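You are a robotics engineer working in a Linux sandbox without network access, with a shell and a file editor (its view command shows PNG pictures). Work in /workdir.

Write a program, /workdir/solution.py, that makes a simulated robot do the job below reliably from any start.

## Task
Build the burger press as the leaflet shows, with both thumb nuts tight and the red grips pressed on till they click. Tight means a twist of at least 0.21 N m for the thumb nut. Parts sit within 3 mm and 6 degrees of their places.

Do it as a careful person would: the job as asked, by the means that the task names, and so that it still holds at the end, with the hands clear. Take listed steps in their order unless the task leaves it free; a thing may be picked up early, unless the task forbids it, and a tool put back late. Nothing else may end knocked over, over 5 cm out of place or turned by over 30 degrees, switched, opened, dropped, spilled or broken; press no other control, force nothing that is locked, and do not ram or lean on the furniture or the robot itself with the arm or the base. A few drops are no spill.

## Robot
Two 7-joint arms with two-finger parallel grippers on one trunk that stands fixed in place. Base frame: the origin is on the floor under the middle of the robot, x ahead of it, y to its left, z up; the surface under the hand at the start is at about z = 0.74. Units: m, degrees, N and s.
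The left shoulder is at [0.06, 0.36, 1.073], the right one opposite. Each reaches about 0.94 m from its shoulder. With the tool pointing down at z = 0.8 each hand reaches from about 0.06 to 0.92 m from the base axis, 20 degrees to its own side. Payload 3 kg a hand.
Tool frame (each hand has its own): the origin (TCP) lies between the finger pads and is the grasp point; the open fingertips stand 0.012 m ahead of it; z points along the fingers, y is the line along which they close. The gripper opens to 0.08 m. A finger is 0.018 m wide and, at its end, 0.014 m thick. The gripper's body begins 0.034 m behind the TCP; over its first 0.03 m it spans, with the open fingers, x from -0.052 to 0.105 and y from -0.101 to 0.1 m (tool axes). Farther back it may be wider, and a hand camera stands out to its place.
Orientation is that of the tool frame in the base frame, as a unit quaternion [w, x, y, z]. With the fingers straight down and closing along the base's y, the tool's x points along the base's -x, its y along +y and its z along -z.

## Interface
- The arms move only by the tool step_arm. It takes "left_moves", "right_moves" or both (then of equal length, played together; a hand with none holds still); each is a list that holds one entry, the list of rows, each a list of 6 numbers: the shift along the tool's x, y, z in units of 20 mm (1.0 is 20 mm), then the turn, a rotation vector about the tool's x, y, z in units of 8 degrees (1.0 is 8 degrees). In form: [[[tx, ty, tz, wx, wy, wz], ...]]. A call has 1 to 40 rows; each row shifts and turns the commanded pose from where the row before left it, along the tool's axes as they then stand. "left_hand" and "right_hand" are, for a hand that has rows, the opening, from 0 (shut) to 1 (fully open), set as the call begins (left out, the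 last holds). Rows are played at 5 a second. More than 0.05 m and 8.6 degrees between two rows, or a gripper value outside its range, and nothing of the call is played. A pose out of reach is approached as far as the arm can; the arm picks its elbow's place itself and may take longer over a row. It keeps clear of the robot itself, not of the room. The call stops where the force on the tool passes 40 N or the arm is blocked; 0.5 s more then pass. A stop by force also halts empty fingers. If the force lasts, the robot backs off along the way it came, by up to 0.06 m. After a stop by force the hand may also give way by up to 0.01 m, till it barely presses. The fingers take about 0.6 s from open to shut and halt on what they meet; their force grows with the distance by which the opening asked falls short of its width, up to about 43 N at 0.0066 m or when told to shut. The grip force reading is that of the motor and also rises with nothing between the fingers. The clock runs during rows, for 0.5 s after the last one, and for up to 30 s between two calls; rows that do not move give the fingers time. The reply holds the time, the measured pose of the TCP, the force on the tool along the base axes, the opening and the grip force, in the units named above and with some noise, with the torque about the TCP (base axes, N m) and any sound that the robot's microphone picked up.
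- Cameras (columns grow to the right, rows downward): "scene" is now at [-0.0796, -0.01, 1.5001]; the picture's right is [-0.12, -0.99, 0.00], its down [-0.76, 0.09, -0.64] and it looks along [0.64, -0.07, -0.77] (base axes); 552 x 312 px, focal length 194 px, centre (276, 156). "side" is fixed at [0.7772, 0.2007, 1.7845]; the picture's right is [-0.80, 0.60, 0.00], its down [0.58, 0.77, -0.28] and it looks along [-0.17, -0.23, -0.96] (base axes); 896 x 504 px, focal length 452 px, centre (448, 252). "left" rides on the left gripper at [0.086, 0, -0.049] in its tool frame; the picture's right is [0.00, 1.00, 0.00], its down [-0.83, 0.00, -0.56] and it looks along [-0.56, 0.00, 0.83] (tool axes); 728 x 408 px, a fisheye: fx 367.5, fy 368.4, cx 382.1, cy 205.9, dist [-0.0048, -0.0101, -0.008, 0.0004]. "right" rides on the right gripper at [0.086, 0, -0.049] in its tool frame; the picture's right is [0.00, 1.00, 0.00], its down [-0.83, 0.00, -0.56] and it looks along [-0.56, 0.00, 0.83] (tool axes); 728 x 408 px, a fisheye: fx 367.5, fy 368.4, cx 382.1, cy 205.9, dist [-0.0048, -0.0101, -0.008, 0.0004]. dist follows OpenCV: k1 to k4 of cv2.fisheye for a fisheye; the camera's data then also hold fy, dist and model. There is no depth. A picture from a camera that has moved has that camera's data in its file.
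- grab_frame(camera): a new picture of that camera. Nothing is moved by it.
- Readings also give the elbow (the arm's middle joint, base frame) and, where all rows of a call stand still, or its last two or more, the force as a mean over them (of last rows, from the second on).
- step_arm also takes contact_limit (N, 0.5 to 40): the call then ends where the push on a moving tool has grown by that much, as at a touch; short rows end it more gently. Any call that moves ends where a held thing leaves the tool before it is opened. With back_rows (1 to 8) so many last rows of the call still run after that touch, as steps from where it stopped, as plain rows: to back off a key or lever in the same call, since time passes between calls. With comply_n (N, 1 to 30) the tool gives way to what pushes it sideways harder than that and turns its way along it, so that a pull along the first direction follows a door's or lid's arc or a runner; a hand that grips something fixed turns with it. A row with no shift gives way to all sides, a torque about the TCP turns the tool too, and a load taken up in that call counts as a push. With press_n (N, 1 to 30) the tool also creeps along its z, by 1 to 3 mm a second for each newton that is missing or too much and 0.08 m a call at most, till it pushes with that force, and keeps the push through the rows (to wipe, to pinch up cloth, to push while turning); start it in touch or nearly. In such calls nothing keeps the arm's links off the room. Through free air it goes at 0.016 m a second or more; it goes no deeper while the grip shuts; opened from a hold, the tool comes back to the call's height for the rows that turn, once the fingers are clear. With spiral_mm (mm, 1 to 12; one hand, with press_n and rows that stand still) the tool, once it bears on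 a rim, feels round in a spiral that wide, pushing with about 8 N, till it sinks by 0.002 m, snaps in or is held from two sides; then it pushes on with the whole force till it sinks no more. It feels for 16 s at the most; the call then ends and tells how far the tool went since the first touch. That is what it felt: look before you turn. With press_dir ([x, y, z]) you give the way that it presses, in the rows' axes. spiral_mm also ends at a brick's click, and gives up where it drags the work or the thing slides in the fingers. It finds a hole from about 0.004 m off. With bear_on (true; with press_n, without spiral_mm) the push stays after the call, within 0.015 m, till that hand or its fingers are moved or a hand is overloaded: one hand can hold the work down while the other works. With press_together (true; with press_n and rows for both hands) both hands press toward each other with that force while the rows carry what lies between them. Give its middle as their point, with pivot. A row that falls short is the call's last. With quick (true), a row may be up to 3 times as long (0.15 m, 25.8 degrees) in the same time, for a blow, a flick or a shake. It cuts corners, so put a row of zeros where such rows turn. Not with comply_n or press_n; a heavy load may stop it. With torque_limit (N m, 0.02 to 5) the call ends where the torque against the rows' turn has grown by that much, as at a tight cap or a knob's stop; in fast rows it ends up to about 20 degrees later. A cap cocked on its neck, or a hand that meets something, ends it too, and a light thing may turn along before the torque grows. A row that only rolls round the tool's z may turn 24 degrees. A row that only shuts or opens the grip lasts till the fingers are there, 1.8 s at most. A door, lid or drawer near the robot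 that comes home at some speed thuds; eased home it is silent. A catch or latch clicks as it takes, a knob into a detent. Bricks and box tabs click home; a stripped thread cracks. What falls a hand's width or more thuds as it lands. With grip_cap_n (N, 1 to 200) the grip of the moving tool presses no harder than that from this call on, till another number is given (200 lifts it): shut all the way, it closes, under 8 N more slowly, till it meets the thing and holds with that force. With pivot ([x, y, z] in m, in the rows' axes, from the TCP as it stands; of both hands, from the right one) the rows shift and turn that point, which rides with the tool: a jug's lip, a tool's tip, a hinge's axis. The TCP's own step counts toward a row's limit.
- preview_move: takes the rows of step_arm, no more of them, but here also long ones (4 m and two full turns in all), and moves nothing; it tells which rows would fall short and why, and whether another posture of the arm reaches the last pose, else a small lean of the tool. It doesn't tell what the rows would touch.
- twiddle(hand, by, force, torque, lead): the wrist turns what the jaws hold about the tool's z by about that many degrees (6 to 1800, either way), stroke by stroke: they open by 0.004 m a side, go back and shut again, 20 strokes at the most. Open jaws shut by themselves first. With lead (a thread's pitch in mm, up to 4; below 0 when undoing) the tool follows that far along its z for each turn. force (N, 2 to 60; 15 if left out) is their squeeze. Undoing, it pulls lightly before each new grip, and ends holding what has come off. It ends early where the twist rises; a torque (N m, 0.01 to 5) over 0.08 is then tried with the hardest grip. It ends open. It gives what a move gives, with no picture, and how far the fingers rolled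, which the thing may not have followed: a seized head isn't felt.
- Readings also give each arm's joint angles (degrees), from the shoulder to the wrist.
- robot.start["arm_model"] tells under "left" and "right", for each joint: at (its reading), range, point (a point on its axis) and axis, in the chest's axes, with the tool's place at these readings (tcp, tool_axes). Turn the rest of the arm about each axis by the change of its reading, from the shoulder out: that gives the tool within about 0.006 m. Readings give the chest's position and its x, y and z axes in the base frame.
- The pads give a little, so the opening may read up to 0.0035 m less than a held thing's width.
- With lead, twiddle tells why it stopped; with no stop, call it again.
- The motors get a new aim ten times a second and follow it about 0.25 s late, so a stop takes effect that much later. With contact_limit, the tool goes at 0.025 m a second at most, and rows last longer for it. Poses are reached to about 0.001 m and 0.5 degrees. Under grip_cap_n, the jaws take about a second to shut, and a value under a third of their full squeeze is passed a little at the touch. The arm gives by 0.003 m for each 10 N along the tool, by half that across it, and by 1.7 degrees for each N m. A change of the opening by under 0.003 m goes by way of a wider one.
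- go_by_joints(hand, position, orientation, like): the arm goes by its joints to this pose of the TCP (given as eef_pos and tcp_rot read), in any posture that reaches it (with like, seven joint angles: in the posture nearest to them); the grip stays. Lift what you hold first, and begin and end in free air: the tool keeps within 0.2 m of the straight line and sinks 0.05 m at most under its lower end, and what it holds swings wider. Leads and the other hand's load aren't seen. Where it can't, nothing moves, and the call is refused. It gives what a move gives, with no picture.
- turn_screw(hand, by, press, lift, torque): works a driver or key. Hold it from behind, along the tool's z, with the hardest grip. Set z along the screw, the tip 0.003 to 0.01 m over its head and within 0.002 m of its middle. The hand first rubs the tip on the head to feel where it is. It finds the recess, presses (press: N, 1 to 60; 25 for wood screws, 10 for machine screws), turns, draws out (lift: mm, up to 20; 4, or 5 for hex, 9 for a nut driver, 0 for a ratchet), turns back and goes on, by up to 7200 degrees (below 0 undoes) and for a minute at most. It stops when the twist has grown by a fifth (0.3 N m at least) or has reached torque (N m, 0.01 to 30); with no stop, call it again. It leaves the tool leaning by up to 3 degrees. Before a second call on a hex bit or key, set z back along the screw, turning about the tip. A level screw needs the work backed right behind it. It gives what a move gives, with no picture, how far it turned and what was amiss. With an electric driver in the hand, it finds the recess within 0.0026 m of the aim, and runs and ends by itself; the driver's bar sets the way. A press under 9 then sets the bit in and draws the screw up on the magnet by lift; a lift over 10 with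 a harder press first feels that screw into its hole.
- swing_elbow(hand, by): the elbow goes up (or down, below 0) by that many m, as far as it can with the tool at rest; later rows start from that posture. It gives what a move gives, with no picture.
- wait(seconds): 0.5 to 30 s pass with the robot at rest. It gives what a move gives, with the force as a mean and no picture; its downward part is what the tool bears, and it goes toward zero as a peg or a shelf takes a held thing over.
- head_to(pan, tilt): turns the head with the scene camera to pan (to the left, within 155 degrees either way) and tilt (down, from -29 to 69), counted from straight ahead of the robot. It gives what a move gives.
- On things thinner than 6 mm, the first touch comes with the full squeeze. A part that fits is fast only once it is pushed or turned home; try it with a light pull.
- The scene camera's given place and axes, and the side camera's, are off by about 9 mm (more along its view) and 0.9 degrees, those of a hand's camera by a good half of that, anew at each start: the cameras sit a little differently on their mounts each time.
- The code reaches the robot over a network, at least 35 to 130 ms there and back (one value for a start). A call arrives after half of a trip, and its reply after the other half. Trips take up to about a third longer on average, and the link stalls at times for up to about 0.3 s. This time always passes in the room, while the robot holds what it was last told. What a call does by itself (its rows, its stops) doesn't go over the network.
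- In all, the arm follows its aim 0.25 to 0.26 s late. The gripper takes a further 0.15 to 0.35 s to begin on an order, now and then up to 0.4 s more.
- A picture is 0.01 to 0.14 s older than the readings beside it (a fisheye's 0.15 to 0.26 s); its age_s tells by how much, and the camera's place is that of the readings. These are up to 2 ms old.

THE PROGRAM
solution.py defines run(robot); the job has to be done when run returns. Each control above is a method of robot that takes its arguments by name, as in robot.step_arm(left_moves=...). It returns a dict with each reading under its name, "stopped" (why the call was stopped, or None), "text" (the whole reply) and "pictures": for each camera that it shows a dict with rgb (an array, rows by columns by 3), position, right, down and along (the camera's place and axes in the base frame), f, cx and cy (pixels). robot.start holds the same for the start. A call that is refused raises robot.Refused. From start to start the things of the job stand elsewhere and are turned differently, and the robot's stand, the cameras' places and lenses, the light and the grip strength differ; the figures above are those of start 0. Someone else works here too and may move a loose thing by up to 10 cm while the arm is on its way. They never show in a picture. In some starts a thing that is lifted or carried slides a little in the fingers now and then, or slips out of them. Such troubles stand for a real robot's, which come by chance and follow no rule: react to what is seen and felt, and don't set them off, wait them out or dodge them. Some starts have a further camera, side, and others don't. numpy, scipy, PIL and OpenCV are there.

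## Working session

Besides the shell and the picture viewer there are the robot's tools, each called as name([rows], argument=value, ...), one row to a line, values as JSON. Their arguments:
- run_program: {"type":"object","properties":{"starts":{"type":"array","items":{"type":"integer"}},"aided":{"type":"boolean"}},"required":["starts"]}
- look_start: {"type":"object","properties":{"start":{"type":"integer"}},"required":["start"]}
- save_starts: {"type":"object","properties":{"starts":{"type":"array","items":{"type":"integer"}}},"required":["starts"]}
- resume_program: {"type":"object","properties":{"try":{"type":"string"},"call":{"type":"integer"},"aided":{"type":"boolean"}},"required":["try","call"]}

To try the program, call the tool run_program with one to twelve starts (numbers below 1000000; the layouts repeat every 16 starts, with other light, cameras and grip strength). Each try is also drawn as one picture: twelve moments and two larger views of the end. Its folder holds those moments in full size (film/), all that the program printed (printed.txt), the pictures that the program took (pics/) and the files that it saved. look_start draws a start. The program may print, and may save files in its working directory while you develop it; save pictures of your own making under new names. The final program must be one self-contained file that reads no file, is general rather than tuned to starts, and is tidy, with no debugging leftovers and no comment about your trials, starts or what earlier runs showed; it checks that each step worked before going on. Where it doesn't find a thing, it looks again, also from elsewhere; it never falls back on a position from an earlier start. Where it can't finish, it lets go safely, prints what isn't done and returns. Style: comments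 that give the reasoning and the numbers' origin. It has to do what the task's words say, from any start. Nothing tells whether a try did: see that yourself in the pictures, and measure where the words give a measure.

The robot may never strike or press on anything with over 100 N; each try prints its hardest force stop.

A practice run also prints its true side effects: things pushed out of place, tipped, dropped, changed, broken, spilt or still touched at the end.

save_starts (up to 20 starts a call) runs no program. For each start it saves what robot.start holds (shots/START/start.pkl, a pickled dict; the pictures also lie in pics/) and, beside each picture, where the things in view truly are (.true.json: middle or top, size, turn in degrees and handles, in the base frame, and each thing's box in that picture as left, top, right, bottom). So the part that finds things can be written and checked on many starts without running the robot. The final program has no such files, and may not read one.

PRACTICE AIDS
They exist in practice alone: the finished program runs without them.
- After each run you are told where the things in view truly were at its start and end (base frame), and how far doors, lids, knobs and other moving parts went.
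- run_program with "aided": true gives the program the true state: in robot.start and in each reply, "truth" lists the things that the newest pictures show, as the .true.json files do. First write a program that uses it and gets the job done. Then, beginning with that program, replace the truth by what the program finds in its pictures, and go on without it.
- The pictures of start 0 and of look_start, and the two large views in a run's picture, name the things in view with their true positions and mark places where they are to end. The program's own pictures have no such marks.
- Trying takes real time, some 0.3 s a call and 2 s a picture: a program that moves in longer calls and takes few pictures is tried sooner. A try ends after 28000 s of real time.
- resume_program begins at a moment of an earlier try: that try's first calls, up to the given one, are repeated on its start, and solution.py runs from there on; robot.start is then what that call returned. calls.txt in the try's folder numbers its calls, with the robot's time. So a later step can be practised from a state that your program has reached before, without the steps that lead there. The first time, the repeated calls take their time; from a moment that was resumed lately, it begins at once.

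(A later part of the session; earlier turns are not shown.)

```bash
cd /workdir; cat src/f_plan.py src/g_bench.py
```

```text
# ---------------------------------------------------------------- reach and room

SHOULDER = {"left": np.array([0.06, 0.36, 1.073]), "right": np.array([0.06, -0.36, 1.073])}
DOWN = turn(Y, 180)             # fingers straight down, closing along y
SPINS = np.array([pose_of(rotation=turn(Z, angle)) for angle in range(0, 360, 10)])
GAP = 0.003                     # the least that the hand keeps from anything
PLAYS = (0.01, 0.006, 0.004)    # between an open finger and the part, the more the better


def posture(hand, tools):
    """How an arm stands, elbow up, with its tool at these poses; the sizes are the arm model's.

    Gives the wrist's centre, the axis that the wrist bends about, and the last three joints.
    """
    x, y, z, position = np.moveaxis(tools[..., :3, :], -1, 0)
    flange = position - 0.207 * z
    forearm = unit(flange - SHOULDER[hand])
    level = unit(np.cross(Z, forearm))
    for _ in range(6):
        # With its wrist nearly straight, the arm swings the elbow rather than rolls the forearm.
        out = unit(forearm - z * dot(forearm, z) + 0.6 * np.cross(z, level) * dot(forearm, z) ** 4)
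        wrist = flange - 0.088 * out
        span = np.linalg.norm(wrist - SHOULDER[hand], axis=-1, keepdims=True)
        along = (wrist - SHOULDER[hand]) / span
        dip = np.arccos(np.clip((0.3928 ** 2 + span ** 2 - 0.3266 ** 2) / (0.7856 * span), -1, 1)) + 0.211
        forearm = along * np.cos(dip) + np.cross(unit(np.cross(Z, along)), along) * np.sin(dip)
    hinge, mirror = np.cross(out, z), -1 if hand == "left" else 1
    fifth, sixth, seventh = np.degrees([np.arccos(np.clip(dot(hinge, level), -1, 1)),
                                        np.arctan2(dot(forearm, out), dot(forearm, z)),
                                        np.arctan2(mirror * dot(out, y), -dot(out, x))])[..., 0]
    return wrist, hinge, fifth, sixth, (seventh + 225) % 360 - 180      # counted from mid-range, -45


def strain(hand, tools):
    """What these tool poses cost an arm; infinite beyond its reach or near its joints' ends."""
    wrist, _, fifth, sixth, seventh = posture(hand, tools)
    span = np.linalg.norm(wrist - SHOULDER[hand], axis=-1)      # 0.719 with the arm stretched
    tilt = np.degrees(np.arccos(np.clip(-tools[..., 2, 2], -1, 1)))
    cost = ((tilt / 30) ** 2 + span + (np.maximum(span - 0.68, 0) / 0.025) ** 2 + (fifth / 80) ** 4
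            + (np.maximum(25 - sixth, 0) / 25) ** 2 + (seventh / 115) ** 4)
    possible = (span < 0.715) & (fifth < 110) & (sixth > -20) & (abs(seventh) < 135)
    return np.where(possible, cost, np.inf)


def hand_boxes(opening):
    """The low and the high corners of boxes round one half of the hand (y > 0), in the tool frame."""
    pad = opening / 2
    boxes = np.array([(-0.008, pad, -0.008, 0.008, pad + 0.016, 0.01),          # fingertip
                      (-0.011, pad, -0.02, 0.011, pad + 0.022, -0.008),         # finger
                      (-0.011, pad, -0.034, 0.011, pad + 0.028, -0.02),
                      (-0.021, 0, -0.11, 0.021, 0.101, -0.034),                 # body
                      (-0.027, 0, -0.11, 0.027, 0.065, -0.058),                 # which swells toward
                      (-0.031, 0, -0.11, 0.031, 0.03, -0.078),                  # its flange
                      (-0.053, 0, -0.11, -0.021, 0.018, -0.046),                # box on its back
                      (0.021, 0, -0.11, 0.07, 0.016, -0.064),                   # camera's stalk
                      (0.067, 0, -0.12, 0.116, 0.022, -0.041),                  # camera
                      (-0.046, 0, -0.2, 0.046, 0.101, -0.108)])                 # last link
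    return boxes[:, :3], boxes[:, 3:]


def hand_corners(opening):
    half = np.array([list(itertools.product(*np.transpose(box))) for box in zip(*hand_boxes(opening))])
    return np.concatenate([half, half * [1, -1, 1]], 1)


def closeness(gaps):
    """What it costs to pass things by these gaps; from 12 mm on, nothing."""
    return np.where(gaps < GAP, np.inf, 2 * np.maximum(1 - gaps / 0.012, 0) ** 2)


class Room:
    """What a hand may run into near one point.

    All things stand on the table, so a hand that has room at a pose also has room above it.
    """

    def __init__(self, table, things, point):
        clouds = [to_world(thing.pose, thing.shape.surface) for thing in things] + [table.clutter]
        clouds = [cloud[np.linalg.norm(cloud - point, axis=1) < 0.34] for cloud in clouds]
        self.table, self.points, self.count = table, np.vstack(clouds), len(clouds)
        self.owner = np.repeat(np.arange(len(clouds)), [len(cloud) for cloud in clouds])

    def ground(self, tools, opening):
        """What it costs to come this close to the table or the mat."""
        corners = np.einsum("nij,bcj->nbci", tools[:, :3, :3], hand_corners(opening)) + tools[:, None, None, :3, 3]
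        gaps = (corners[..., 2] - self.table.level(corners, margin=GAP)).min(-1)
        return np.where(gaps[:, 0] < GAP, np.inf, closeness(0.6 * gaps[:, 1:]).sum(1))

    def cost(self, hand, tool, opening):
        """What it costs to come this close to the things and the clutter."""
        local = to_local(tool, self.points)
        local[:, 1] = abs(local[:, 1])
        near = (local[:, 2] < 0.022) & (local[:, 1] < 0.115) & (abs(local[:, 0] - 0.032) < 0.097)
        low, high = hand_boxes(opening)
        outside = np.maximum(np.maximum(low - local[near, None], local[near, None] - high), 0)
        gaps = np.ones(self.count)
        np.minimum.at(gaps, self.owner[near], np.sqrt((outside ** 2).sum(-1).min(1)))
        # The wrist is a drum 0.16 m long and 0.058 m in radius, and less well placed than the hand.
        wrist, hinge = posture(hand, tool)[:2]
        offsets = self.points - wrist
        offsets -= np.clip(offsets @ hinge, -0.08, 0.08)[:, None] * hinge
        lowest = wrist[2] - 0.08 * abs(hinge[2]) - MAT_Z
        wrist_gap = min(np.sqrt((offsets ** 2).sum(1).min(initial=1)), lowest) - 0.058
        # The clutter is drawn generously, so the hand may go right up to it if nothing else will do.
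        squeeze = 6 * max(1 - gaps[-1] / 0.016, 0) ** 2 if gaps[-1] > 0 else np.inf
        blocked = sum(distance(tool, bump) < 0.022 and min(abs(np.diag(tool.T @ bump)[1:3])) > 0.95
                      for bump in self.table.bumps)
        return closeness(np.r_[gaps[:-1], 0.3 * wrist_gap]).sum() + squeeze + 8 * blocked


# ---------------------------------------------------------------- choosing how to hold a part

# Where the pads may hold a part: from which height, to which, its width there, and the heights
# on its axis that the tool may aim at.
HOLDS = {"disc": (0, 0.0103, 0.052, (0.005, 0.0137, 0.015, 0.0165)),
         "ring": (0, 0.04, 0.059, (0.02, 0.03, 0.038)),
         "plunger": (0.02, 0.089, 0.0118, (0.05, 0.07, 0.083)),
         "tube": (0, 0.07, 0.02, (0.05, 0.061, 0.068)),
         "bar": (0, 0.012, 0.03, (0.0137, 0.015, 0.0165)),
         "nut": (0.006, 0.018, 0.031, (0.012, 0.016, 0.019)),
         "grip": (0.015, 0.026, 0.036, (0.02, 0.025))}


def width_of(kind):
    return HOLDS[kind][2]


def touch(kind, tool):
    """Over what length the pads of a tool at this pose, in a part's frame, touch the part."""
    low, high, width, _ = HOLDS[kind]
    lines = np.outer(np.linspace(low, high, 100), Z) + X * tool[0, 3] * (kind == "bar") + Y * [[[width / 2]], [[-width / 2]]]
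    x, _, z = np.moveaxis(to_local(tool, lines), -1, 0)
    return ((abs(x) < 0.007) & (z > -0.008) & (z < 0.012)).mean(1).min() * (high - low)


@functools.cache
def holds_of(kind):
    """Tool poses in a part's frame, closing square to its axis, and what each costs in firmness."""
    holds, costs = [], []
    # The bar may be held a little off its middle: the pads bear the torque of its 3.5 N.
    asides = (0, -0.015, 0.015) if kind == "bar" else (0,)
    for pitch, height, back, aside in itertools.product(range(-176, 180, 8), HOLDS[kind][3], (0, 0.005, 0.009), asides):
        rotation = turn(Y, pitch) @ DOWN
        tool = pose_of(Z * height + X * aside - back * rotation[:, 2], rotation)
        if touch(kind, tool) > 0.0055 and (back == 0 or abs(pitch) > 20):
            holds.append(tool)
            costs.append(2 * max(1 - touch(kind, tool) / 0.012, 0) + 60 * (back + abs(aside)))
    return np.array(holds), np.array(costs)


@functools.cache
def pinches():
    """Holds that do for sliding the bar: anywhere along it, even with the pads a little askew."""
    holds, tips = [], hand_corners(width_of("bar") + 2 * PLAYS[-1])[0]
    for pitch, roll, aside in itertools.product(range(-24, 25, 8), (-10, -8, -5, 0, 5, 8, 10), np.linspace(-0.135, 0.135, 11)):
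        rotation = turn(X, roll) @ turn(Y, pitch) @ DOWN
        holds.append(pose_of((aside, 0, GAP + 0.0004 - (tips @ rotation[2]).min()), rotation))
    holds, touches = np.array(holds), np.array([touch("bar", tool) for tool in holds])
    costs = 5 * (1 - touches / 0.012) + 15 * abs(holds[:, 0, 3])
    return holds[touches > 0.002], costs[touches > 0.002]


def alike_poses(kind, pose):
    """The poses in which a part looks just as it does in this one."""
    across = np.cross(Z, pose[:3, 2])
    if kind != "bar" and np.linalg.norm(across) > 0.1:      # one of them has its y axis level
        pose = pose_of(pose[:3, 3], np.column_stack([np.cross(unit(across), pose[:3, 2]), unit(across), pose[:3, 2]]))
    poses = pose @ (SPINS[::18] if kind == "bar" else SPINS)
    if kind in ENDS_ALIKE and pose[2, 2] < 0.5:
        poses = np.vstack([poses, poses @ pose_of(Z * SHAPES[kind].height, turn(X, 180))])
    return poses


# How the hand comes at a part: its opening, and how far to one side it stays, so that one finger
# draws the part over as they close.
Approach = collections.namedtuple("Approach", "opening drag")


class Site:
    """The ways in which the hands can hold a part at one place.

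    The part may be at any of the poses, and the arm has to reach up by rise from there as well.
    """

    def __init__(self, poses, holds, approaches, room, rise):
        self.poses, self.holds, self.approaches, self.room = poses, holds, approaches, room
        self.tools, self.bounds, self.solved = poses @ holds[:, None], {}, {}
        narrowest = min(approach.opening for approach in approaches)
        for hand in HANDS:
            bounds, downward = np.full(self.tools.shape[:2], np.inf), self.tools[..., 2, 2] < -0.1
            bounds[downward] = strain(hand, self.tools[downward])
            reached = np.isfinite(bounds)
            tools = self.tools[reached]
            bounds[reached] = (np.maximum(bounds[reached], strain(hand, moved(tools, Z * rise)))
                               + room.ground(tools, narrowest))
            self.bounds[hand] = bounds

    def best(self, hand, hold):
        """The lowest cost of a hold here, with the part's pose and the approach that go with it."""
        if (hand, hold) not in self.solved:
            best, bounds = (np.inf, None, None), self.bounds[hand][hold]
            for index, approach in itertools.product(np.argsort(bounds), self.approaches):
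                if bounds[index] >= best[0]:
                    break
                tool, cost = moved(self.tools[hold, index], approach.drag), bounds[index] + 50 * np.linalg.norm(approach.drag)
                cost += self.room.cost(hand, tool, approach.opening) if cost < best[0] else 0
                if cost < best[0] and np.isfinite(self.room.ground(tool[None], approach.opening)[0]):
                    best = cost, self.poses[index], approach
            self.solved[hand, hold] = best
        return self.solved[hand, hold]


# The start and the goal are the part's poses; the hold is the tool's pose in the part's frame.
Plan = collections.namedtuple("Plan", "cost hand hold approach start goal")
NO_PLAN = Plan(np.inf, None, None, None, None, None)


def plan_carry(source, target, costs):
    """The best way to pick a part up at one site so that it can be set down at the other."""
    best = NO_PLAN
    for hand in HANDS:
        bounds = source.bounds[hand].min(1) + target.bounds[hand].min(1) + costs
        for hold in np.argsort(bounds):
            if bounds[hold] >= best.cost:
                break
            cost, start, approach = source.best(hand, hold)
            if cost + costs[hold] + target.bounds[hand][hold].min() < best.cost:
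                more, goal, _ = target.best(hand, hold)
                if cost + costs[hold] + more < best.cost:
                    best = Plan(cost + costs[hold] + more, hand, source.holds[hold], approach, start, goal)
    return best


# ---------------------------------------------------------------- the state of the work

# A part's place: how far along the base, and three heights of its foot above the base's foot:
# where it may first catch on its way down, where it is let go, and where it comes to rest.
Seat = collections.namedtuple("Seat", "kind along mouth let_go rest")
STEPS = [[Seat(kind, along / 1000, *heights) for along in places] for kind, places, *heights in (
    ("disc", PEGS, 0.0233, 0.019, 0.019),
    ("ring", PEGS, 0.0293, 0.019, 0.019),
    ("plunger", PEGS, 0.059, 0.0293, 0.0293),
    ("tube", POSTS, 0.131, 0.035, 0.019),       # any lower, the post would meet the palm
    ("bar", (0,), 0.131, 0.089, 0.089),
    ("nut", POSTS, 0.131, 0.109, 0.101),        # its thread takes 8 mm above the bar
    ("grip", PEGS, 0.1223, 0.111, 0.111))]
PERCH = {"nut": 0.008, "grip": 0.008}   # how far above its rest a part may sit until it is made fast
GOES_ONTO = {"ring": "disc", "plunger": "ring", "grip": "plunger"}
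SEEN = 0.33                     # a thing that is where it is expected scores more than this
AWKWARD, HOPELESS = 7, 100      # costs of plans; an easy one costs 2 to 4
STEEPEST = 50                   # fitted at a steeper pitch, a part would be out of the camera's sight


class Bench:
    """What is known of the table, the press so far and the loose parts; plans the next move."""

    def __init__(self, table):
        self.table, self.base, self.loose = table, None, []
        self.built, self.fast = {}, set()       # the part in each filled seat; the seats that are made fast
        self.doubted = []                       # what seemed to be a part until it was looked at closely

    @property
    def press(self):
        return [self.base, *self.built.values()] if self.base else []

    @property
    def things(self):
        return self.press + self.loose

    @property
    def clear_height(self):
        tops = [to_world(thing.pose, thing.shape.corners)[:, 2].max() for thing in self.things]
        return max([MAT_Z + SHAPES["base"].height, *tops]) + 0.018

    def missing(self):
        counts = collections.Counter(thing.kind for thing in self.things)
        return {kind: count - counts[kind] for kind, count in KIT.items() if counts[kind] < count}

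    def left_to_do(self, seats):
        return [seat for seat in seats if seat not in (self.fast if seat.kind in PERCH else self.built)]

    def next_step(self):
        """The seats of the leaflet's first step that isn't done; None if the press is built."""
        return next(filter(self.left_to_do, STEPS), None)

    def follow_base(self, views):
        """Fits the press to views from several sides; tells whether it is about where it was."""
        base = Thing("base", self.base.pose)
        close, others = best_views(base.middle, views), [*self.built.values(), *neighbours(base, self.loose)]
        fit([base], close, others, (0.006, 0.004, 0.002, 0.001, 0.0005))
        settle(base, close, others, self.table)
        if agreement([base], close, others) > SEEN:
            self.move_press(base.pose)
        return self.base.pose is base.pose

    def seated(self, seat, views):
        """The part that the views show sitting properly in a seat; None if they show none."""
        place, perch = self.seat_pose(seat, seat.rest), PERCH.get(seat.kind, 0)
        part = Thing(seat.kind, self.seat_pose(seat, seat.rest + 0.6 * perch))
        close = best_views(part.middle, views)
        others = [other for other in neighbours(part, self.things) if other is not self.built.get(seat)]
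        fit([part], close, others, (0.003, 0.002, 0.001, 0.0005), (0.005, 0.005, 0.005, 5, 5, 5))
        x, y, z = to_local(place, part.pose[:3, 3])
        # The seat itself centres a part.  One that has missed it is tilted, or at least 4 mm too high.
        if (agreement([part], close, others) > SEEN and np.hypot(x, y) < 0.004 and -0.003 < z < perch + 0.002
                and angle_between(part.axis, place[:3, 2]) < 5):
            return Thing(seat.kind, self.seat_pose(seat, seat.rest + np.clip(z, 0, perch)))
        return None

    def look_for(self, kind, count, views):
        """Up to count more parts of a kind; doubted ones only if there are no others."""
        found = find(kind, count, views, self.table, self.things, self.doubted)
        if len(found) < count and self.doubted:
            found += find(kind, count - len(found), views, self.table, self.things + found)
        return found

    def take_stock(self, views):
        """Keeps what the views still show where it was, and looks for the rest."""
        if self.base is None:
            self.base = next(iter(find("base", 1, views, self.table, [])), None)
        elif not self.follow_base(views):
            for base in find("base", 1, views, self.table, []):
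                self.move_press(max(base.pose @ SPINS[::18], key=lambda pose: pose[:3, 0] @ self.base.pose[:3, 0]))
        if self.base is None:
            return
        # A part that has slipped may have fallen right into its seat.
        for seat in self.next_step() or ():
            if seat not in self.built and (part := self.seated(seat, views)):
                self.built[seat] = part
        self.loose = [thing for thing in self.loose if still_there(thing, views, self.things, self.table)]
        for long in (True, False):
            for kind, count in self.missing().items():
                if long == (kind == "bar"):
                    self.loose += self.look_for(kind, count, views)
            self.table.map_clutter(views, self.things)
        # One that no longer shows in its seat is only hidden, unless it turns up elsewhere.
        for seat in list(self.built):
            covered = any(GOES_ONTO.get(top.kind) == seat.kind and top.along == seat.along for top in self.built)
            if not covered and seat not in self.fast and not self.seated(seat, views):
                part = self.built.pop(seat)
                if found := self.look_for(seat.kind, 1, views):
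                    self.loose += found
                else:
                    self.built[seat] = part

    def move_press(self, pose):
        for thing in self.built.values():
            thing.pose = pose @ np.linalg.inv(self.base.pose) @ thing.pose
        self.base.pose = pose

    def seat_pose(self, seat, height):
        return self.base.pose @ pose_of((seat.along, 0, height))

    def site(self, thing, holds, plays=PLAYS, rise=0.05, without=None):
        others = [other for other in self.things if other not in (thing, without)]
        approaches = [Approach(width_of(thing.kind) + 2 * play, np.zeros(3)) for play in plays]
        # Closing across the bar, the hand's long side points at whatever stands behind it.
        if thing.kind == "bar" and plays is PLAYS:
            taken, way = footprints(others), unit(thing.pose[:3, 1] * [1, 1, 0]) * -np.sign(thing.pose[0, 1])
            for drag in (0.01, 0.016, 0.021):
                if not (footprints([Thing("bar", moved(thing.pose, way * (drag + 0.002)))]) & taken).any():
                    approaches.append(Approach(width_of("bar") + 2 * (PLAYS[-1] + drag), way * drag))
        return Site(alike_poses(thing.kind, thing.pose), holds, approaches, Room(self.table, others + [thing], thing.middle), rise)

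    def seat_site(self, seat, holds, without=None):
        thing = Thing(seat.kind, self.seat_pose(seat, seat.let_go))
        return self.site(thing, holds, PLAYS[-1:], 0.15 - seat.let_go, without)

    def plan_fitting(self, seats):
        """The part to take next, its seat, and the plan for it; that costs infinity if there is none."""
        kind = seats[0].kind
        holds, costs = holds_of(kind)
        parts = [thing for thing in self.loose if thing.kind == kind]
        sources, goals = [self.site(part, holds) for part in parts], [self.seat_site(seat, holds) for seat in seats]
        plans = [[plan_carry(source, goal, costs + steepness(holds)) for goal in goals] for source in sources]
        table = np.array([[min(plan.cost, HOPELESS) for plan in row] for row in plans])
        part, seat = min(zip(*linear_sum_assignment(table)), key=lambda pair: table[pair])
        return parts[part], seats[seat], plans[part][seat]

    def free_spots(self, without, count=8):
        """Roomy places on bare, level ground, near the press and well within reach."""
        ground = grid_at(0)
        taken = (self.table.depth > 0) | footprints([thing for thing in self.things if thing is not without])
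        room = ndimage.distance_transform_edt(~taken) * CELL
        level = abs(self.table.off_mat(ground)) > without.shape.height / 2 + without.shape.radius
        far = np.linalg.norm(GRID - (self.base.middle[:2] * [0.5, 0.5] + [0.28, 0]), axis=-1)
        merit = np.where(level & (room > 0.06) & (self.table.off_mat(ground) < 0.1) & (GRID[..., 0] > 0.42),
                         2 * np.minimum(room, 0.13) - far, -np.inf)
        for _ in range(count):
            cell = np.unravel_index(np.argmax(merit), merit.shape)
            if np.isfinite(merit[cell]):
                yield ground[cell]
                merit[np.linalg.norm(GRID - GRID[cell], axis=-1) < 0.08] = -np.inf

    def resting_places(self, part):
        """Where a part could be set down: upright at first, then in each way that it can lie."""
        spots = list(self.free_spots(part))
        for tilt in (0, *FALLEN[part.kind]):
            yield [self.table.rest(part.kind, spot, turn(Z, angle) @ turn(Y, tilt))
                   for spot in spots[:4 if tilt else None] for angle in range(0, 360 if tilt else 1, 45)]

    def plan_relay(self, part, seat):
        """A plan to set a part down elsewhere, if it can't well be fitted from where it is.

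        The cost includes the fitting.  If no place allows that yet, a step toward it will do.
        """
        holds, costs = holds_of(part.kind)
        source, goal = self.site(part, holds), self.seat_site(seat, holds, part)
        best = NO_PLAN
        for rank, places in enumerate(self.resting_places(part)):
            for place in places:
                between = self.site(place, holds, without=part)
                plan = plan_carry(source, between, costs)
                if plan.cost < best.cost:
                    later = min(plan_carry(between, goal, costs + steepness(holds)).cost, HOPELESS + 20 * rank)
                    best = cheaper(best, plan._replace(cost=plan.cost + later))
            if best.cost < HOPELESS:
                break
        return best

    def plan_slide(self, bar, seat):
        """A plan to slide the bar nearer, if it can't well be lifted from where it is."""
        (holds, costs), (slides, slide_costs) = holds_of("bar"), pinches()
        source, goal = self.site(bar, slides), self.seat_site(seat, holds, bar)
        others = [thing for thing in self.things if thing is not bar]
        blocked = ndimage.binary_dilation(footprints(others) | (self.table.depth > 0), round_kernel(0.009))
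        best = NO_PLAN
        for length, angle in itertools.product((0.03, 0.06, 0.1), range(90, 271, 45)):
            way = [Thing("bar", moved(bar.pose, heading(angle) * length * k / 3)) for k in (1, 2, 3)]
            ends = to_world(way[-1].pose, np.array([(0.1, 0, 0), (-0.1, 0, 0)]))
            if (footprints(way) & blocked).any() or (self.table.level(ends) != self.table.level(bar.middle)).any():
                continue
            plan = plan_carry(source, self.site(way[-1], slides, PLAYS[-1:], without=bar), slide_costs)
            later = plan_carry(self.site(way[-1], holds, without=bar), goal, costs + steepness(holds)).cost
            best = cheaper(best, plan._replace(cost=plan.cost + later + 10 * length))
        return best

    def plan_next(self, seats):
        """The part to take next, its seat (None if it is only to be put elsewhere), and the plan."""
        part, seat, direct = self.plan_fitting(seats)
        if direct.cost > AWKWARD:
            plan = (self.plan_slide if part.kind == "bar" else self.plan_relay)(part, seat)
            if plan.cost < 1.5 * direct.cost:
                return part, None, plan
        return part, seat, direct

    def best_pose(self, hand, part, hold, places):
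        """The best pose at one of these places for a part that is held like this; None if there is none."""
        sites = [self.site(place, hold[None], PLAYS[-1:], without=part) for place in places]
        return min([site.best(hand, 0) for site in sites], key=lambda best: best[0], default=(0, None))[1]


def cheaper(a, b):
    return a if a.cost <= b.cost else b


def steepness(holds):
    return np.where(-holds[:, 2, 2] > np.cos(np.radians(STEEPEST)), 0, np.inf)
```

```bash
cd /workdir; cat src/h_arm.py src/i_job.py
```

```text
# ---------------------------------------------------------------- moving an arm

ROW_SHIFT, ROW_TURN = 0.045, 8      # just under the most that a row may do
TOUCH = 6                           # newtons: well above the readings' noise, and too little to shift the base


class Trouble(Exception):
    """Something went otherwise than planned, so the table has to be looked over again."""


def backed(tool, length):
    return moved(tool, -length * tool[:3, 2])


def aside(hand, tool, side):
    """A pose 0.07 m to one side of this one, or as near to that side as the arm reaches."""
    way = side * 0.07 * unit(tool[:3, 1] * [1, 1, 0])
    poses = [moved(tool, turn(Z, angle) @ way) for angle in (0, 30, -30, 60, -60, 90, -90, 180)]
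    return next((pose for pose in poses if np.isfinite(strain(hand, pose))), tool)


def line(start, goal, stride=ROW_SHIFT):
    """Poses, a row apart, on the straight way to a goal."""
    twist, shift = turn_between(start, goal), goal[:3, 3] - start[:3, 3]
    count = int(max(np.linalg.norm(shift) / stride, np.linalg.norm(twist) / ROW_TURN)) + 1
    return [pose_of(start[:3, 3] + share * shift, start[:3, :3] @ turn(twist, share))
            for share in np.arange(1, count + 1) / count]


def arc(hand, start, goal, count=0):
    """Poses on the straight way to a goal, turning the way round that the last joint allows."""
    ends = []
    for pose in (start, goal):
        lean = swing(-Z, pose[:3, 2])
        flat = lean.T @ pose[:3, :3] @ DOWN
        ends.append(np.r_[pose[:3, 3], np.degrees([*Rotation.from_matrix(lean).as_rotvec(), np.arctan2(flat[1, 0], flat[0, 0])])])
    ways = []
    for laps in (0, -1, 1):
        change = ends[1] - ends[0] + np.eye(7)[6] * 360 * laps
        rows = max(np.linalg.norm(change[:3]) / ROW_SHIFT, (np.linalg.norm(change[3:6]) + abs(change[6])) / ROW_TURN)
        steps = ends[0] + np.outer(np.linspace(0, 1, max(int(rows) + 1, count) + 1), change)
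        way = np.array([pose_of(step[:3], turn(step[3:6], 1) @ turn(Z, step[6]) @ DOWN) for step in steps])
        ways.append((abs(posture(hand, way)[4]).max() + 0.01 * abs(change[6]), list(way[1:])))
    return min(ways, key=lambda entry: entry[0])[1]


def rows_of(start, poses):
    return [[*(to_local(a, b[:3, 3]) / 0.02).tolist(), *(turn_between(a, b) / 8).tolist()]
            for a, b in zip([start] + poses, poses)]


class Arm:
    """One arm with its camera, and the part that it holds."""

    def __init__(self, robot, hand, reading):
        self.robot, self.hand, self.reading = robot, hand, reading      # the arms share the reading
        self.mount, self.wood = np.zeros(6), None
        # The part, where it came from, the tool's pose in its frame, and the fingers' opening on it.
        self.load, self.source, self.hold, self.held_at = None, None, None, 0

    @property
    def pose(self):
        w, x, y, z = self.reading[self.hand + "_tcp_rot"]
        return pose_of(self.reading[self.hand + "_eef_pos"], Rotation.from_quat([x, y, z, w]).as_matrix())

    @property
    def opening(self):
        return self.reading[self.hand + "_grip_width"]

    def call(self, control, **arguments):
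        """Uses one of the robot's controls; tells why it stopped, if it did."""
        self.reading.update(getattr(self.robot, control)(**arguments))
        if self.load:
            self.load.pose = self.pose @ np.linalg.inv(self.hold)
            if self.opening < self.held_at - 0.004 or "left the tool" in self.reading["text"]:
                self.reading.update(self.robot.wait(seconds=2))     # for the fingers and the part to come to rest
                kind, self.held_at = self.load.kind, self.opening
                if self.opening < 0.003:
                    self.load = None
                raise Trouble(f"the {kind} slipped")
        return self.reading["stopped"]

    def step(self, rows, opening=None, **options):
        if opening is not None:
            options[self.hand + "_hand"] = float(min(opening / 0.08, 1))
        return self.call("step_arm", **{self.hand + "_moves": [rows]}, **options)

    def follow(self, poses, **options):
        """Goes through these poses, counting from where the tool truly is."""
        while poses:
            poses = line(self.pose, poses[0]) + poses[1:]
            if self.step(rows_of(self.pose, poses[:40]), **options):
                return self.reading["stopped"]
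            poses = poses[40:]
        return None

    def glide(self, goal, limit=TOUCH, stride=0.005):
        """Goes slowly straight to a goal; tells whether it touched something on the way."""
        return bool(self.follow(line(self.pose, goal, stride), contact_limit=limit))

    def lifted(self, tool, clear):
        """A tool pose raised, if need be, until the hand and its load are above the clear height."""
        points = [to_world(tool, hand_corners(0.08).reshape(-1, 3)), [posture(self.hand, tool)[0] - 0.08 * Z]]
        if self.load:
            points.append(to_world(tool @ np.linalg.inv(self.hold), self.load.shape.corners))
        return moved(tool, Z * max(clear - np.vstack(points)[:, 2].min(), 0))

    def rise(self, clear):
        goal = self.lifted(self.pose, clear)
        if distance(self.pose, goal) > 0.003 and self.follow(line(self.pose, goal, 0.015)):
            raise Trouble(f"the {self.hand} hand was held up as it rose")

    def travel(self, goal, clear, opening=None):
        """Rises over everything and goes across, to above a goal."""
        self.rise(clear)
        way = [self.pose] + [self.lifted(tool, clear) for tool in arc(self.hand, self.pose, self.lifted(goal, clear))]
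        if self.follow([tool for a, b in zip(way, way[1:]) for tool in line(a, b)], opening=opening):
            raise Trouble(f"the {self.hand} arm was stopped on its way")
        if distance(self.pose, way[-1]) > 0.015 or np.linalg.norm(turn_between(self.pose, way[-1])) > 4:
            raise Trouble(f"the {self.hand} arm fell short")

    def set_fingers(self, opening):
        self.step([[0] * 6] * 2, opening)

    def let_go(self):
        """Opens a little and draws back along the fingers, so that they brush nothing."""
        self.load = None
        self.set_fingers(self.opening + 2 * PLAYS[-1] + 0.001)
        self.follow(line(self.pose, backed(self.pose, 0.045), 0.01))

    def look(self, settled=False):
        if not settled:
            self.call("wait", seconds=0.5)      # a picture is up to 0.26 s older than the readings
        view = View(self.robot.grab_frame(camera=self.hand)["pictures"][self.hand], self.reading, self.hand, self.mount)
        if self.wood is not None:
            classify(view, self.wood)
        return view


# ---------------------------------------------------------------- the job

# Where the two cameras survey from: their place, the way they face (from straight ahead) and how
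# far they look up from straight down.  Together they show each spot from above and from all sides.
SURVEY = (((0.38, 0.26, 1.10, 0, 28), (0.38, -0.20, 1.10, 0, 28)),
          ((0.42, 0.00, 1.08, 0, 22), (0.42, -0.52, 1.08, 0, 22)),
          ((0.62, 0.20, 1.09, -10, 12), (0.62, -0.30, 1.09, 10, 12)),
          ((0.60, 0.36, 1.06, -75, 30), (0.60, -0.56, 1.06, 75, 30)),
          ((0.76, 0.22, 1.10, -140, 8), (0.78, -0.48, 1.10, 140, 8)),
          ((0.66, 0.30, 1.04, -150, 40), (0.78, -0.17, 1.10, 150, 8)),
          ((0.60, -0.02, 1.06, -100, 10), (0.58, -0.50, 1.04, 120, 35)))
SURVEY_SHIFTS = ((0, 0, 0), (-0.04, 0.05, -0.02), (0.03, -0.04, 0.01), (-0.08, -0.02, 0.03))
PARKED = {"left": pose_of((0.42, 0.50, 1.08), DOWN), "right": pose_of((0.42, -0.52, 1.08), DOWN)}
NUT_TORQUE = 0.28               # a third over the 0.21 N m that count as tight
NUT_PITCH = 1.25                # mm, that of an M8 thread
PATIENCE = 12                   # so many moves in a row may bring the press no further


class Job:
    def __init__(self, robot):
        reading = dict(robot.start)
        self.arms = {hand: Arm(robot, hand, reading) for hand in HANDS}
        self.bench, self.surveys = None, 0

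    # ------------------------------------------------------------ looking

    def move_both(self, goals):
        arms = list(self.arms.values())
        count = max(len(arc(arm.hand, arm.pose, goals[arm.hand])) for arm in arms)
        rows = {arm.hand + "_moves": rows_of(arm.pose, arc(arm.hand, arm.pose, goals[arm.hand], count)) + [[0] * 6] * 3
                for arm in arms}
        for first in range(0, count + 3, 40):
            if arms[0].call("step_arm", **{name: [way[first:first + 40]] for name, way in rows.items()},
                            left_hand=1, right_hand=1):
                return

    def take_views(self):
        """Pictures of the whole table, from other places than the last time."""
        shift, views = SURVEY_SHIFTS[self.surveys % len(SURVEY_SHIFTS)], []
        self.surveys += 1
        for cameras in SURVEY:
            goals = {}
            for hand, (*place, facing, up) in zip(HANDS, cameras):
                rotation = turn(Z, facing) @ turn(Y, 34.2 - up) @ DOWN
                goals[hand] = pose_of(np.add(place, shift) - rotation @ CAMERA_ON_TOOL[:3, 3], rotation)
            self.move_both(goals)
            views += [arm.look(settled=True) for arm in self.arms.values()]
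        self.move_both(PARKED)
        return views

    def set_mounts(self, mounts, views):
        for hand, arm in self.arms.items():
            arm.mount = mounts[hand]
        for view in views:
            view.set_mount(mounts[view.hand])

    def first_survey(self):
        """Calibrates the cameras, maps the table and finds the kit."""
        views = self.take_views()
        mounts, spots = calibrate(views)
        self.set_mounts(mounts, views)
        for arm in self.arms.values():
            arm.wood = wood_tone([view for view in views if view.hand == arm.hand])
        for view in views:
            classify(view, self.arms[view.hand].wood)
        self.bench = Bench(Table(views, spots))
        self.bench.take_stock(views)
        refine_mounts(self.bench.things, views, mounts)
        self.set_mounts(mounts, views)
        self.bench.take_stock(views)
        self.search(views)

    def search(self, views=()):
        """Surveys the table, and while parts are missing, once or twice more."""
        for _ in range(3):
            if views and not self.bench.missing():
                break
            views = [*views, *self.take_views()]
            self.bench.take_stock(views)
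        if self.bench.base is None:
            raise Trouble("the base is nowhere to be seen")

    def check_loose(self, part, views):
        """Corrects a loose part's pose from close by, and makes sure that it is still there."""
        others, before = neighbours(part, self.bench.things), part.middle
        fit([part], views, others, slack=SLIDING if part.axis[2] > 0.9999 else (0.01, 0.01, 0.0003, 2, 2, 2))
        if credibility(part, views[-1:], others) < SEEN or np.linalg.norm(part.middle - before) > 0.008:
            self.bench.loose.remove(part)
            self.bench.doubted.append(part)
            raise Trouble(f"the {part.kind} isn't where it was")

    def check_press(self, view, hiding=()):
        """Corrects the press's place from one close view, which tells little of its height and tilt."""
        steady, shifted = Thing("base", self.bench.base.pose), Thing("base", self.bench.base.pose)
        others = [*self.bench.built.values(), *hiding, *neighbours(steady, self.bench.loose)]
        fit([steady], [view], others, (0.002, 0.001, 0.0005), SLIDING)
        fit([shifted], [view], others, (0.006, 0.004, 0.002, 0.001, 0.0005), SLIDING)
        scores = [agreement([base], [view], others) for base in (steady, shifted)]
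        if max(scores) < 0.3:
            raise Trouble("the base isn't where it was")
        self.bench.move_press((steady if scores[0] > 0.85 * scores[1] else shifted).pose)

    def look_around(self, arm):
        """Views of the press from where the hand has let go, and from either side.

        It slides easily and may rock on the mat's edge, so it is measured anew after each touch.
        """
        views, above = [arm.look()], arm.lifted(arm.pose, self.bench.clear_height)
        for side in (1, -1):
            arm.travel(aside(arm.hand, above, side), self.bench.clear_height)
            views.append(arm.look())
        if not self.bench.follow_base(views):
            raise Trouble("the base isn't where it was")
        return views

    def check_hold(self, arm, view):
        """Measures how the part sits in the fingers; tells whether it has slid in them."""
        part, tool, others = arm.load, view.tool, ()
        expected = tool @ np.linalg.inv(arm.hold)
        steady = Thing(part.kind, expected)
        fit([steady], [view], others, (0.002, 0.001, 0.0005), (0.003, 0.001, 1e-5, 0.01, 0.01, 1), tool[:3, :3])
        # The pads leave it free to slide along them and to swing about the line between them.
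        guesses = [Thing(part.kind, moved(turned(expected, turn(tool[:3, 1], swung), tool[:3, 3]), slid * tool[:3, 2]))
                   for swung, slid in ((0, 0), (0, 0.006), (-12, 0), (12, 0), (-25, 0), (25, 0))]
        for guess in guesses:
            fit([guess], [view], others, slack=(0.01, 0.001, 0.005, 0.3, 10, 1), axes=tool[:3, :3])
        best = max(guesses, key=lambda guess: agreement([guess], [view]))
        slid = agreement([steady], [view]) < 0.8 * agreement([best], [view]) and agreement([best], [view]) > SEEN
        part.pose = (best if slid else steady).pose
        arm.hold = np.linalg.inv(part.pose) @ tool
        return slid

    # ------------------------------------------------------------ handling

    def free_arm(self, hand):
        """The arm that is to work, with the other one out of its way."""
        for arm in self.arms.values():
            if arm.hand != hand and distance(arm.pose, PARKED[arm.hand]) > 0.02:
                arm.travel(PARKED[arm.hand], self.bench.clear_height)
        return self.arms[hand]

    def reach(self, arm, goal):
        """Glides to a goal where nothing should be in the way, and remembers it if something is."""
        if arm.glide(goal) and distance(arm.pose, goal) > 0.002:
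            self.bench.table.bumps.append(goal)
            raise Trouble(f"the {arm.hand} hand met something on its way down")

    def pick(self, arm, part, plan):
        """Takes hold of a loose part, looking at it from above and again between the fingers."""
        (opening, drag), views = plan.approach, []
        part.pose = plan.start
        hold = np.linalg.inv(part.pose) @ moved(part.pose @ plan.hold, drag)
        arm.travel(backed(part.pose @ hold, 0.05), self.bench.clear_height, opening)
        for away in (0.05, 0):
            self.reach(arm, backed(part.pose @ hold, away))
            views.append(arm.look())
            self.check_loose(part, views)
        if distance(arm.pose, part.pose @ hold) > 0.001:
            self.reach(arm, part.pose @ hold)
        before = arm.pose
        arm.set_fingers(0)
        if not -0.0045 < arm.opening - width_of(part.kind) < 0.003:     # the pads give by up to 3.5 mm
            self.bench.table.bumps.append(before)
            arm.set_fingers(opening)
            raise Trouble(f"the fingers missed the {part.kind}")
        # In closing, the pads have centred the part between them and set it square to them.
        held = np.linalg.inv(before) @ part.pose
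        side, square = (held[:3, 1], Y * np.sign(held[1, 1])) if part.kind == "bar" else (held[:3, 2], held[:3, 2] * [1, 0, 1])
        held = turned(held, swing(side, square), np.zeros(3))
        held = moved(held, -Y * held[1, 3])
        arm.load, arm.hold, arm.held_at = part, np.linalg.inv(held), arm.opening
        arm.source = Thing(part.kind, part.pose)
        self.bench.loose.remove(part)

    def release(self, arm):
        """Lets go of a part that has been set down loose."""
        part = arm.load
        arm.let_go()
        self.bench.loose.append(part)
        return part

    def set_down(self, arm, goal):
        """Puts the held part down at a free place."""
        arm.travel(moved(goal @ arm.hold, 0.03 * Z), self.bench.clear_height)
        self.check_hold(arm, arm.look())
        self.reach(arm, moved(goal @ arm.hold, 0.006 * Z))
        arm.glide(moved(goal @ arm.hold, -0.003 * Z), limit=3, stride=0.002)
        part = self.release(arm)
        part.pose = goal
        self.check_loose(part, [arm.look()])

    def slide(self, arm, plan):
        """Draws the bar over the ground; its friction comes to about 3 N."""
        arm.glide(moved(arm.pose, plan.goal[:3, 3] - plan.start[:3, 3] - plan.approach.drag + 0.001 * Z), limit=12)
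        part = self.release(arm)
        part.pose = self.bench.table.rest("bar", part.middle, swing(part.axis, Z) @ part.pose[:3, :3]).pose
        self.check_loose(part, [arm.look()])

    def aim(self, arm, seat, spin):
        """Looks at the held part and at its seat; gives the part's pose for letting it go there."""
        bench, part = self.bench, arm.load
        view = arm.look()
        slid = self.check_hold(arm, view)
        self.check_press(view, [part])
        goal = bench.seat_pose(seat, seat.let_go) @ spin
        # What the part goes onto has some play in its own seat.
        for other, thing in bench.built.items():
            if other.along == seat.along and other.kind == GOES_ONTO.get(seat.kind):
                fit([thing], [view], bench.press + [part], (0.0015, 0.001, 0.0005), (0.001, 0.001, 1e-5, 0.01, 0.01, 1), goal[:3, :3])
                goal = moved(goal, goal[:3, :3] @ (to_local(goal, thing.pose[:3, 3]) * [1, 1, 0]))
        if slid:
            goal = bench.best_pose(arm.hand, part, arm.hold, [Thing(part.kind, goal)])
            if goal is None:
                raise Trouble(f"the {part.kind} has slid too far in the fingers")
        if slid or seat.kind == "bar":
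            arm.travel(moved(goal @ arm.hold, goal[:3, 2] * (seat.mouth - seat.let_go + 0.02)), bench.clear_height)
        return goal

    def lower(self, arm, seat, goal):
        """Lets the held part down into its seat by touch; tells whether it may be let go."""
        up, depth = goal[:3, 2], seat.mouth - seat.let_go
        # Each short step takes out what is left of the arm's own error.
        for above in (0.012, 0.007, 0.003):
            if arm.glide(moved(goal @ arm.hold, up * (depth + above))):
                self.bench.table.bumps.append(goal @ arm.hold)
                return False
        height, spirals = depth + 0.003, 0
        for limit in (TOUCH, TOUCH, TOUCH, 10, 15):
            before = height
            arm.glide(moved(arm.pose, -up * (height + (0 if seat.kind == "tube" else 0.003))), limit, 0.003)
            height = to_local(goal, arm.load.pose[:3, 3])[2]
            stuck = height > before - 0.001
            # From halfway down, a part that binds in the fingers drops home once it is free.
            if "heard: snap" in arm.reading["text"] or height < min(depth / 2, 1 if stuck else 0.003):
                return True
            if height > depth / 2 and (stuck or seat.kind == "disc"):
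                if spirals == (2 if seat.kind == "bar" else 1):     # more would only drag the base about
                    return False
                spirals += 1
                arm.step([[0] * 6] * 2, press_n=10, spiral_mm=4, press_dir=(-up @ arm.pose[:3, :3]).tolist())
                height = to_local(goal, arm.load.pose[:3, 3])[2]
                if "heard: snap" in arm.reading["text"] or (seat.kind == "disc" and "it sank" in arm.reading["text"]):
                    return True
        return height < depth / 2

    def mount(self, arm, seat, goal):
        """Puts the held part in its seat, and checks that it stays there."""
        bench, part = self.bench, arm.load
        for _ in range(2):
            spin = pose_of(rotation=bench.base.pose[:3, :3].T @ goal[:3, :3])
            above = bench.seat_pose(seat, seat.mouth + 0.02) @ spin @ arm.hold
            # From straight above, the bar would hide the press.
            arm.travel(aside(arm.hand, above, 1) if seat.kind == "bar" else above, bench.clear_height)
            goal = self.aim(arm, seat, spin)
            if self.lower(arm, seat, goal):
                break
            arm.glide(moved(arm.pose, goal[:3, 2] * (seat.mouth - seat.let_go + 0.02)), limit=15)
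        else:
            raise Trouble(f"the {part.kind} won't go into its place")
        clicked = "heard: snap" in arm.reading["text"]
        arm.let_go()
        if clicked and seat.kind == "grip":
            bench.built[seat], part.pose = part, bench.seat_pose(seat, seat.rest)
            bench.fast.add(seat)
        views = self.look_around(arm)
        if seat not in bench.fast:
            if (seated := bench.seated(seat, views)) is None:
                raise Trouble(f"the {part.kind} hasn't stayed in its place")
            bench.built[seat] = seated

    def fasten(self, seat):
        """Takes hold of a nut or a grip that sits on its post or stem, and makes it fast."""
        bench, part = self.bench, self.bench.built[seat]
        hold = pose_of(Z * {"nut": 0.016, "grip": 0.025}[seat.kind], DOWN)
        site = bench.site(part, hold[None], PLAYS[1:2])
        (_, pose, approach), hand = min([(site.best(hand, 0), hand) for hand in HANDS], key=lambda entry: entry[0][0])
        if pose is None:
            raise Trouble(f"a {seat.kind} is out of reach")
        arm, part.pose = self.free_arm(hand), pose
        arm.travel(backed(part.pose @ hold, 0.04), bench.clear_height, approach.opening)
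        self.check_press(arm.look())
        for away in (0.012, 0.005, 0):
            self.reach(arm, backed(part.pose @ hold, away))
        arm.set_fingers(0)
        if abs(arm.opening - width_of(seat.kind)) > 0.004:
            arm.let_go()
            raise Trouble(f"the fingers missed the {seat.kind}")
        done = self.tighten(arm) if seat.kind == "nut" else self.push_on(arm)
        # One that jams or stops short of its rest isn't fast, whatever it feels like.
        height = to_local(bench.base.pose, arm.pose[:3, 3])[2] - hold[2, 3]
        part.pose = bench.seat_pose(seat, height)
        arm.let_go()
        if done and height < seat.rest + 0.004:
            bench.fast.add(seat)
        self.look_around(arm)
        if seat not in bench.fast:
            raise Trouble(f"a {seat.kind} isn't fast yet")

    @staticmethod
    def tighten(arm):
        """Runs a nut down its thread; it counts as tight once the torque is reached twice in a row."""
        arm.glide(backed(arm.pose, -0.003), stride=0.002)       # onto the start of its thread
        stops = 0
        for _ in range(7):
            arm.call("twiddle", hand=arm.hand, by=1080, force=15, torque=NUT_TORQUE, lead=NUT_PITCH)
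            stops = stops + 1 if "rose to the torque" in arm.reading["text"] else 0
            if stops == 2 or "nothing" in arm.reading["text"]:
                break
        return stops == 2

    @staticmethod
    def push_on(arm):
        """Presses a grip on till it clicks, or bears 15 N, which is thrice what its catch needs."""
        return arm.glide(backed(arm.pose, -0.015), limit=15, stride=0.003)

    # ------------------------------------------------------------ the course of the work

    def advance(self, seats):
        """Does the next thing toward finishing one of the leaflet's steps."""
        kind, empty = seats[0].kind, [seat for seat in seats if seat not in self.bench.built]
        if not empty:
            return self.fasten(self.bench.left_to_do(seats)[0])
        if not any(thing.kind == kind for thing in self.bench.loose):
            raise Trouble(f"no {kind} is to be seen")
        part, seat, plan = self.bench.plan_next(empty)
        if plan.hand is None:
            raise Trouble(f"the {kind} can't be got at")
        arm = self.free_arm(plan.hand)
        self.pick(arm, part, plan)
        if seat:
            return self.mount(arm, seat, plan.goal)
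        return self.slide(arm, plan) if kind == "bar" else self.set_down(arm, plan.goal)

    def put_away(self, arm):
        """Sets a held part down at a free place; failing that, where the hand is."""
        bench, part = self.bench, arm.load
        with contextlib.suppress(Trouble):
            places = itertools.chain([[arm.source]] * rests(arm.source, bench.table), bench.resting_places(part))
            goals = (bench.best_pose(arm.hand, part, arm.hold, group) for group in places)
            goal = next((goal for goal in goals if goal is not None), None)
            if goal is None:
                spot = next(bench.free_spots(part), arm.source.middle)
                goal = bench.table.rest(part.kind, spot, part.pose[:3, :3]).pose
            self.set_down(arm, goal)
        if arm.load:
            with contextlib.suppress(Trouble):
                arm.glide(moved(arm.pose, -0.25 * Z))
            arm.let_go()

    def empty_hands(self):
        """Sets down whatever is held, and brings both hands clear of the work."""
        for arm in self.arms.values():
            if arm.load:
                self.put_away(arm)
        for arm in self.arms.values():
            with contextlib.suppress(Trouble):
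                arm.travel(PARKED[arm.hand], self.bench.clear_height)

    def work(self):
        """Goes through the leaflet's steps for as long as that brings the press further."""
        furthest, idle = 0, 0
        while self.bench.next_step() and idle < PATIENCE:
            try:
                self.advance(self.bench.next_step())
            except Trouble as trouble:
                print(f"Looking the table over again: {trouble}.")
                self.empty_hands()
                self.search()
            progress = len(self.bench.built) + len(self.bench.fast)
            furthest, idle = max(furthest, progress), 0 if progress > furthest else idle + 1


def run(robot):
    job = Job(robot)
    try:
        job.first_survey()
        job.work()
    except (Trouble, robot.Refused) as trouble:
        print(f"Giving up: {trouble}.")
    job.empty_hands()
    undone = [f"{len(left)} x {left[0].kind}" for left in map(job.bench.left_to_do, STEPS) if left]
    print("Not done: " + ", ".join(undone) if undone else "The press is built.")
```

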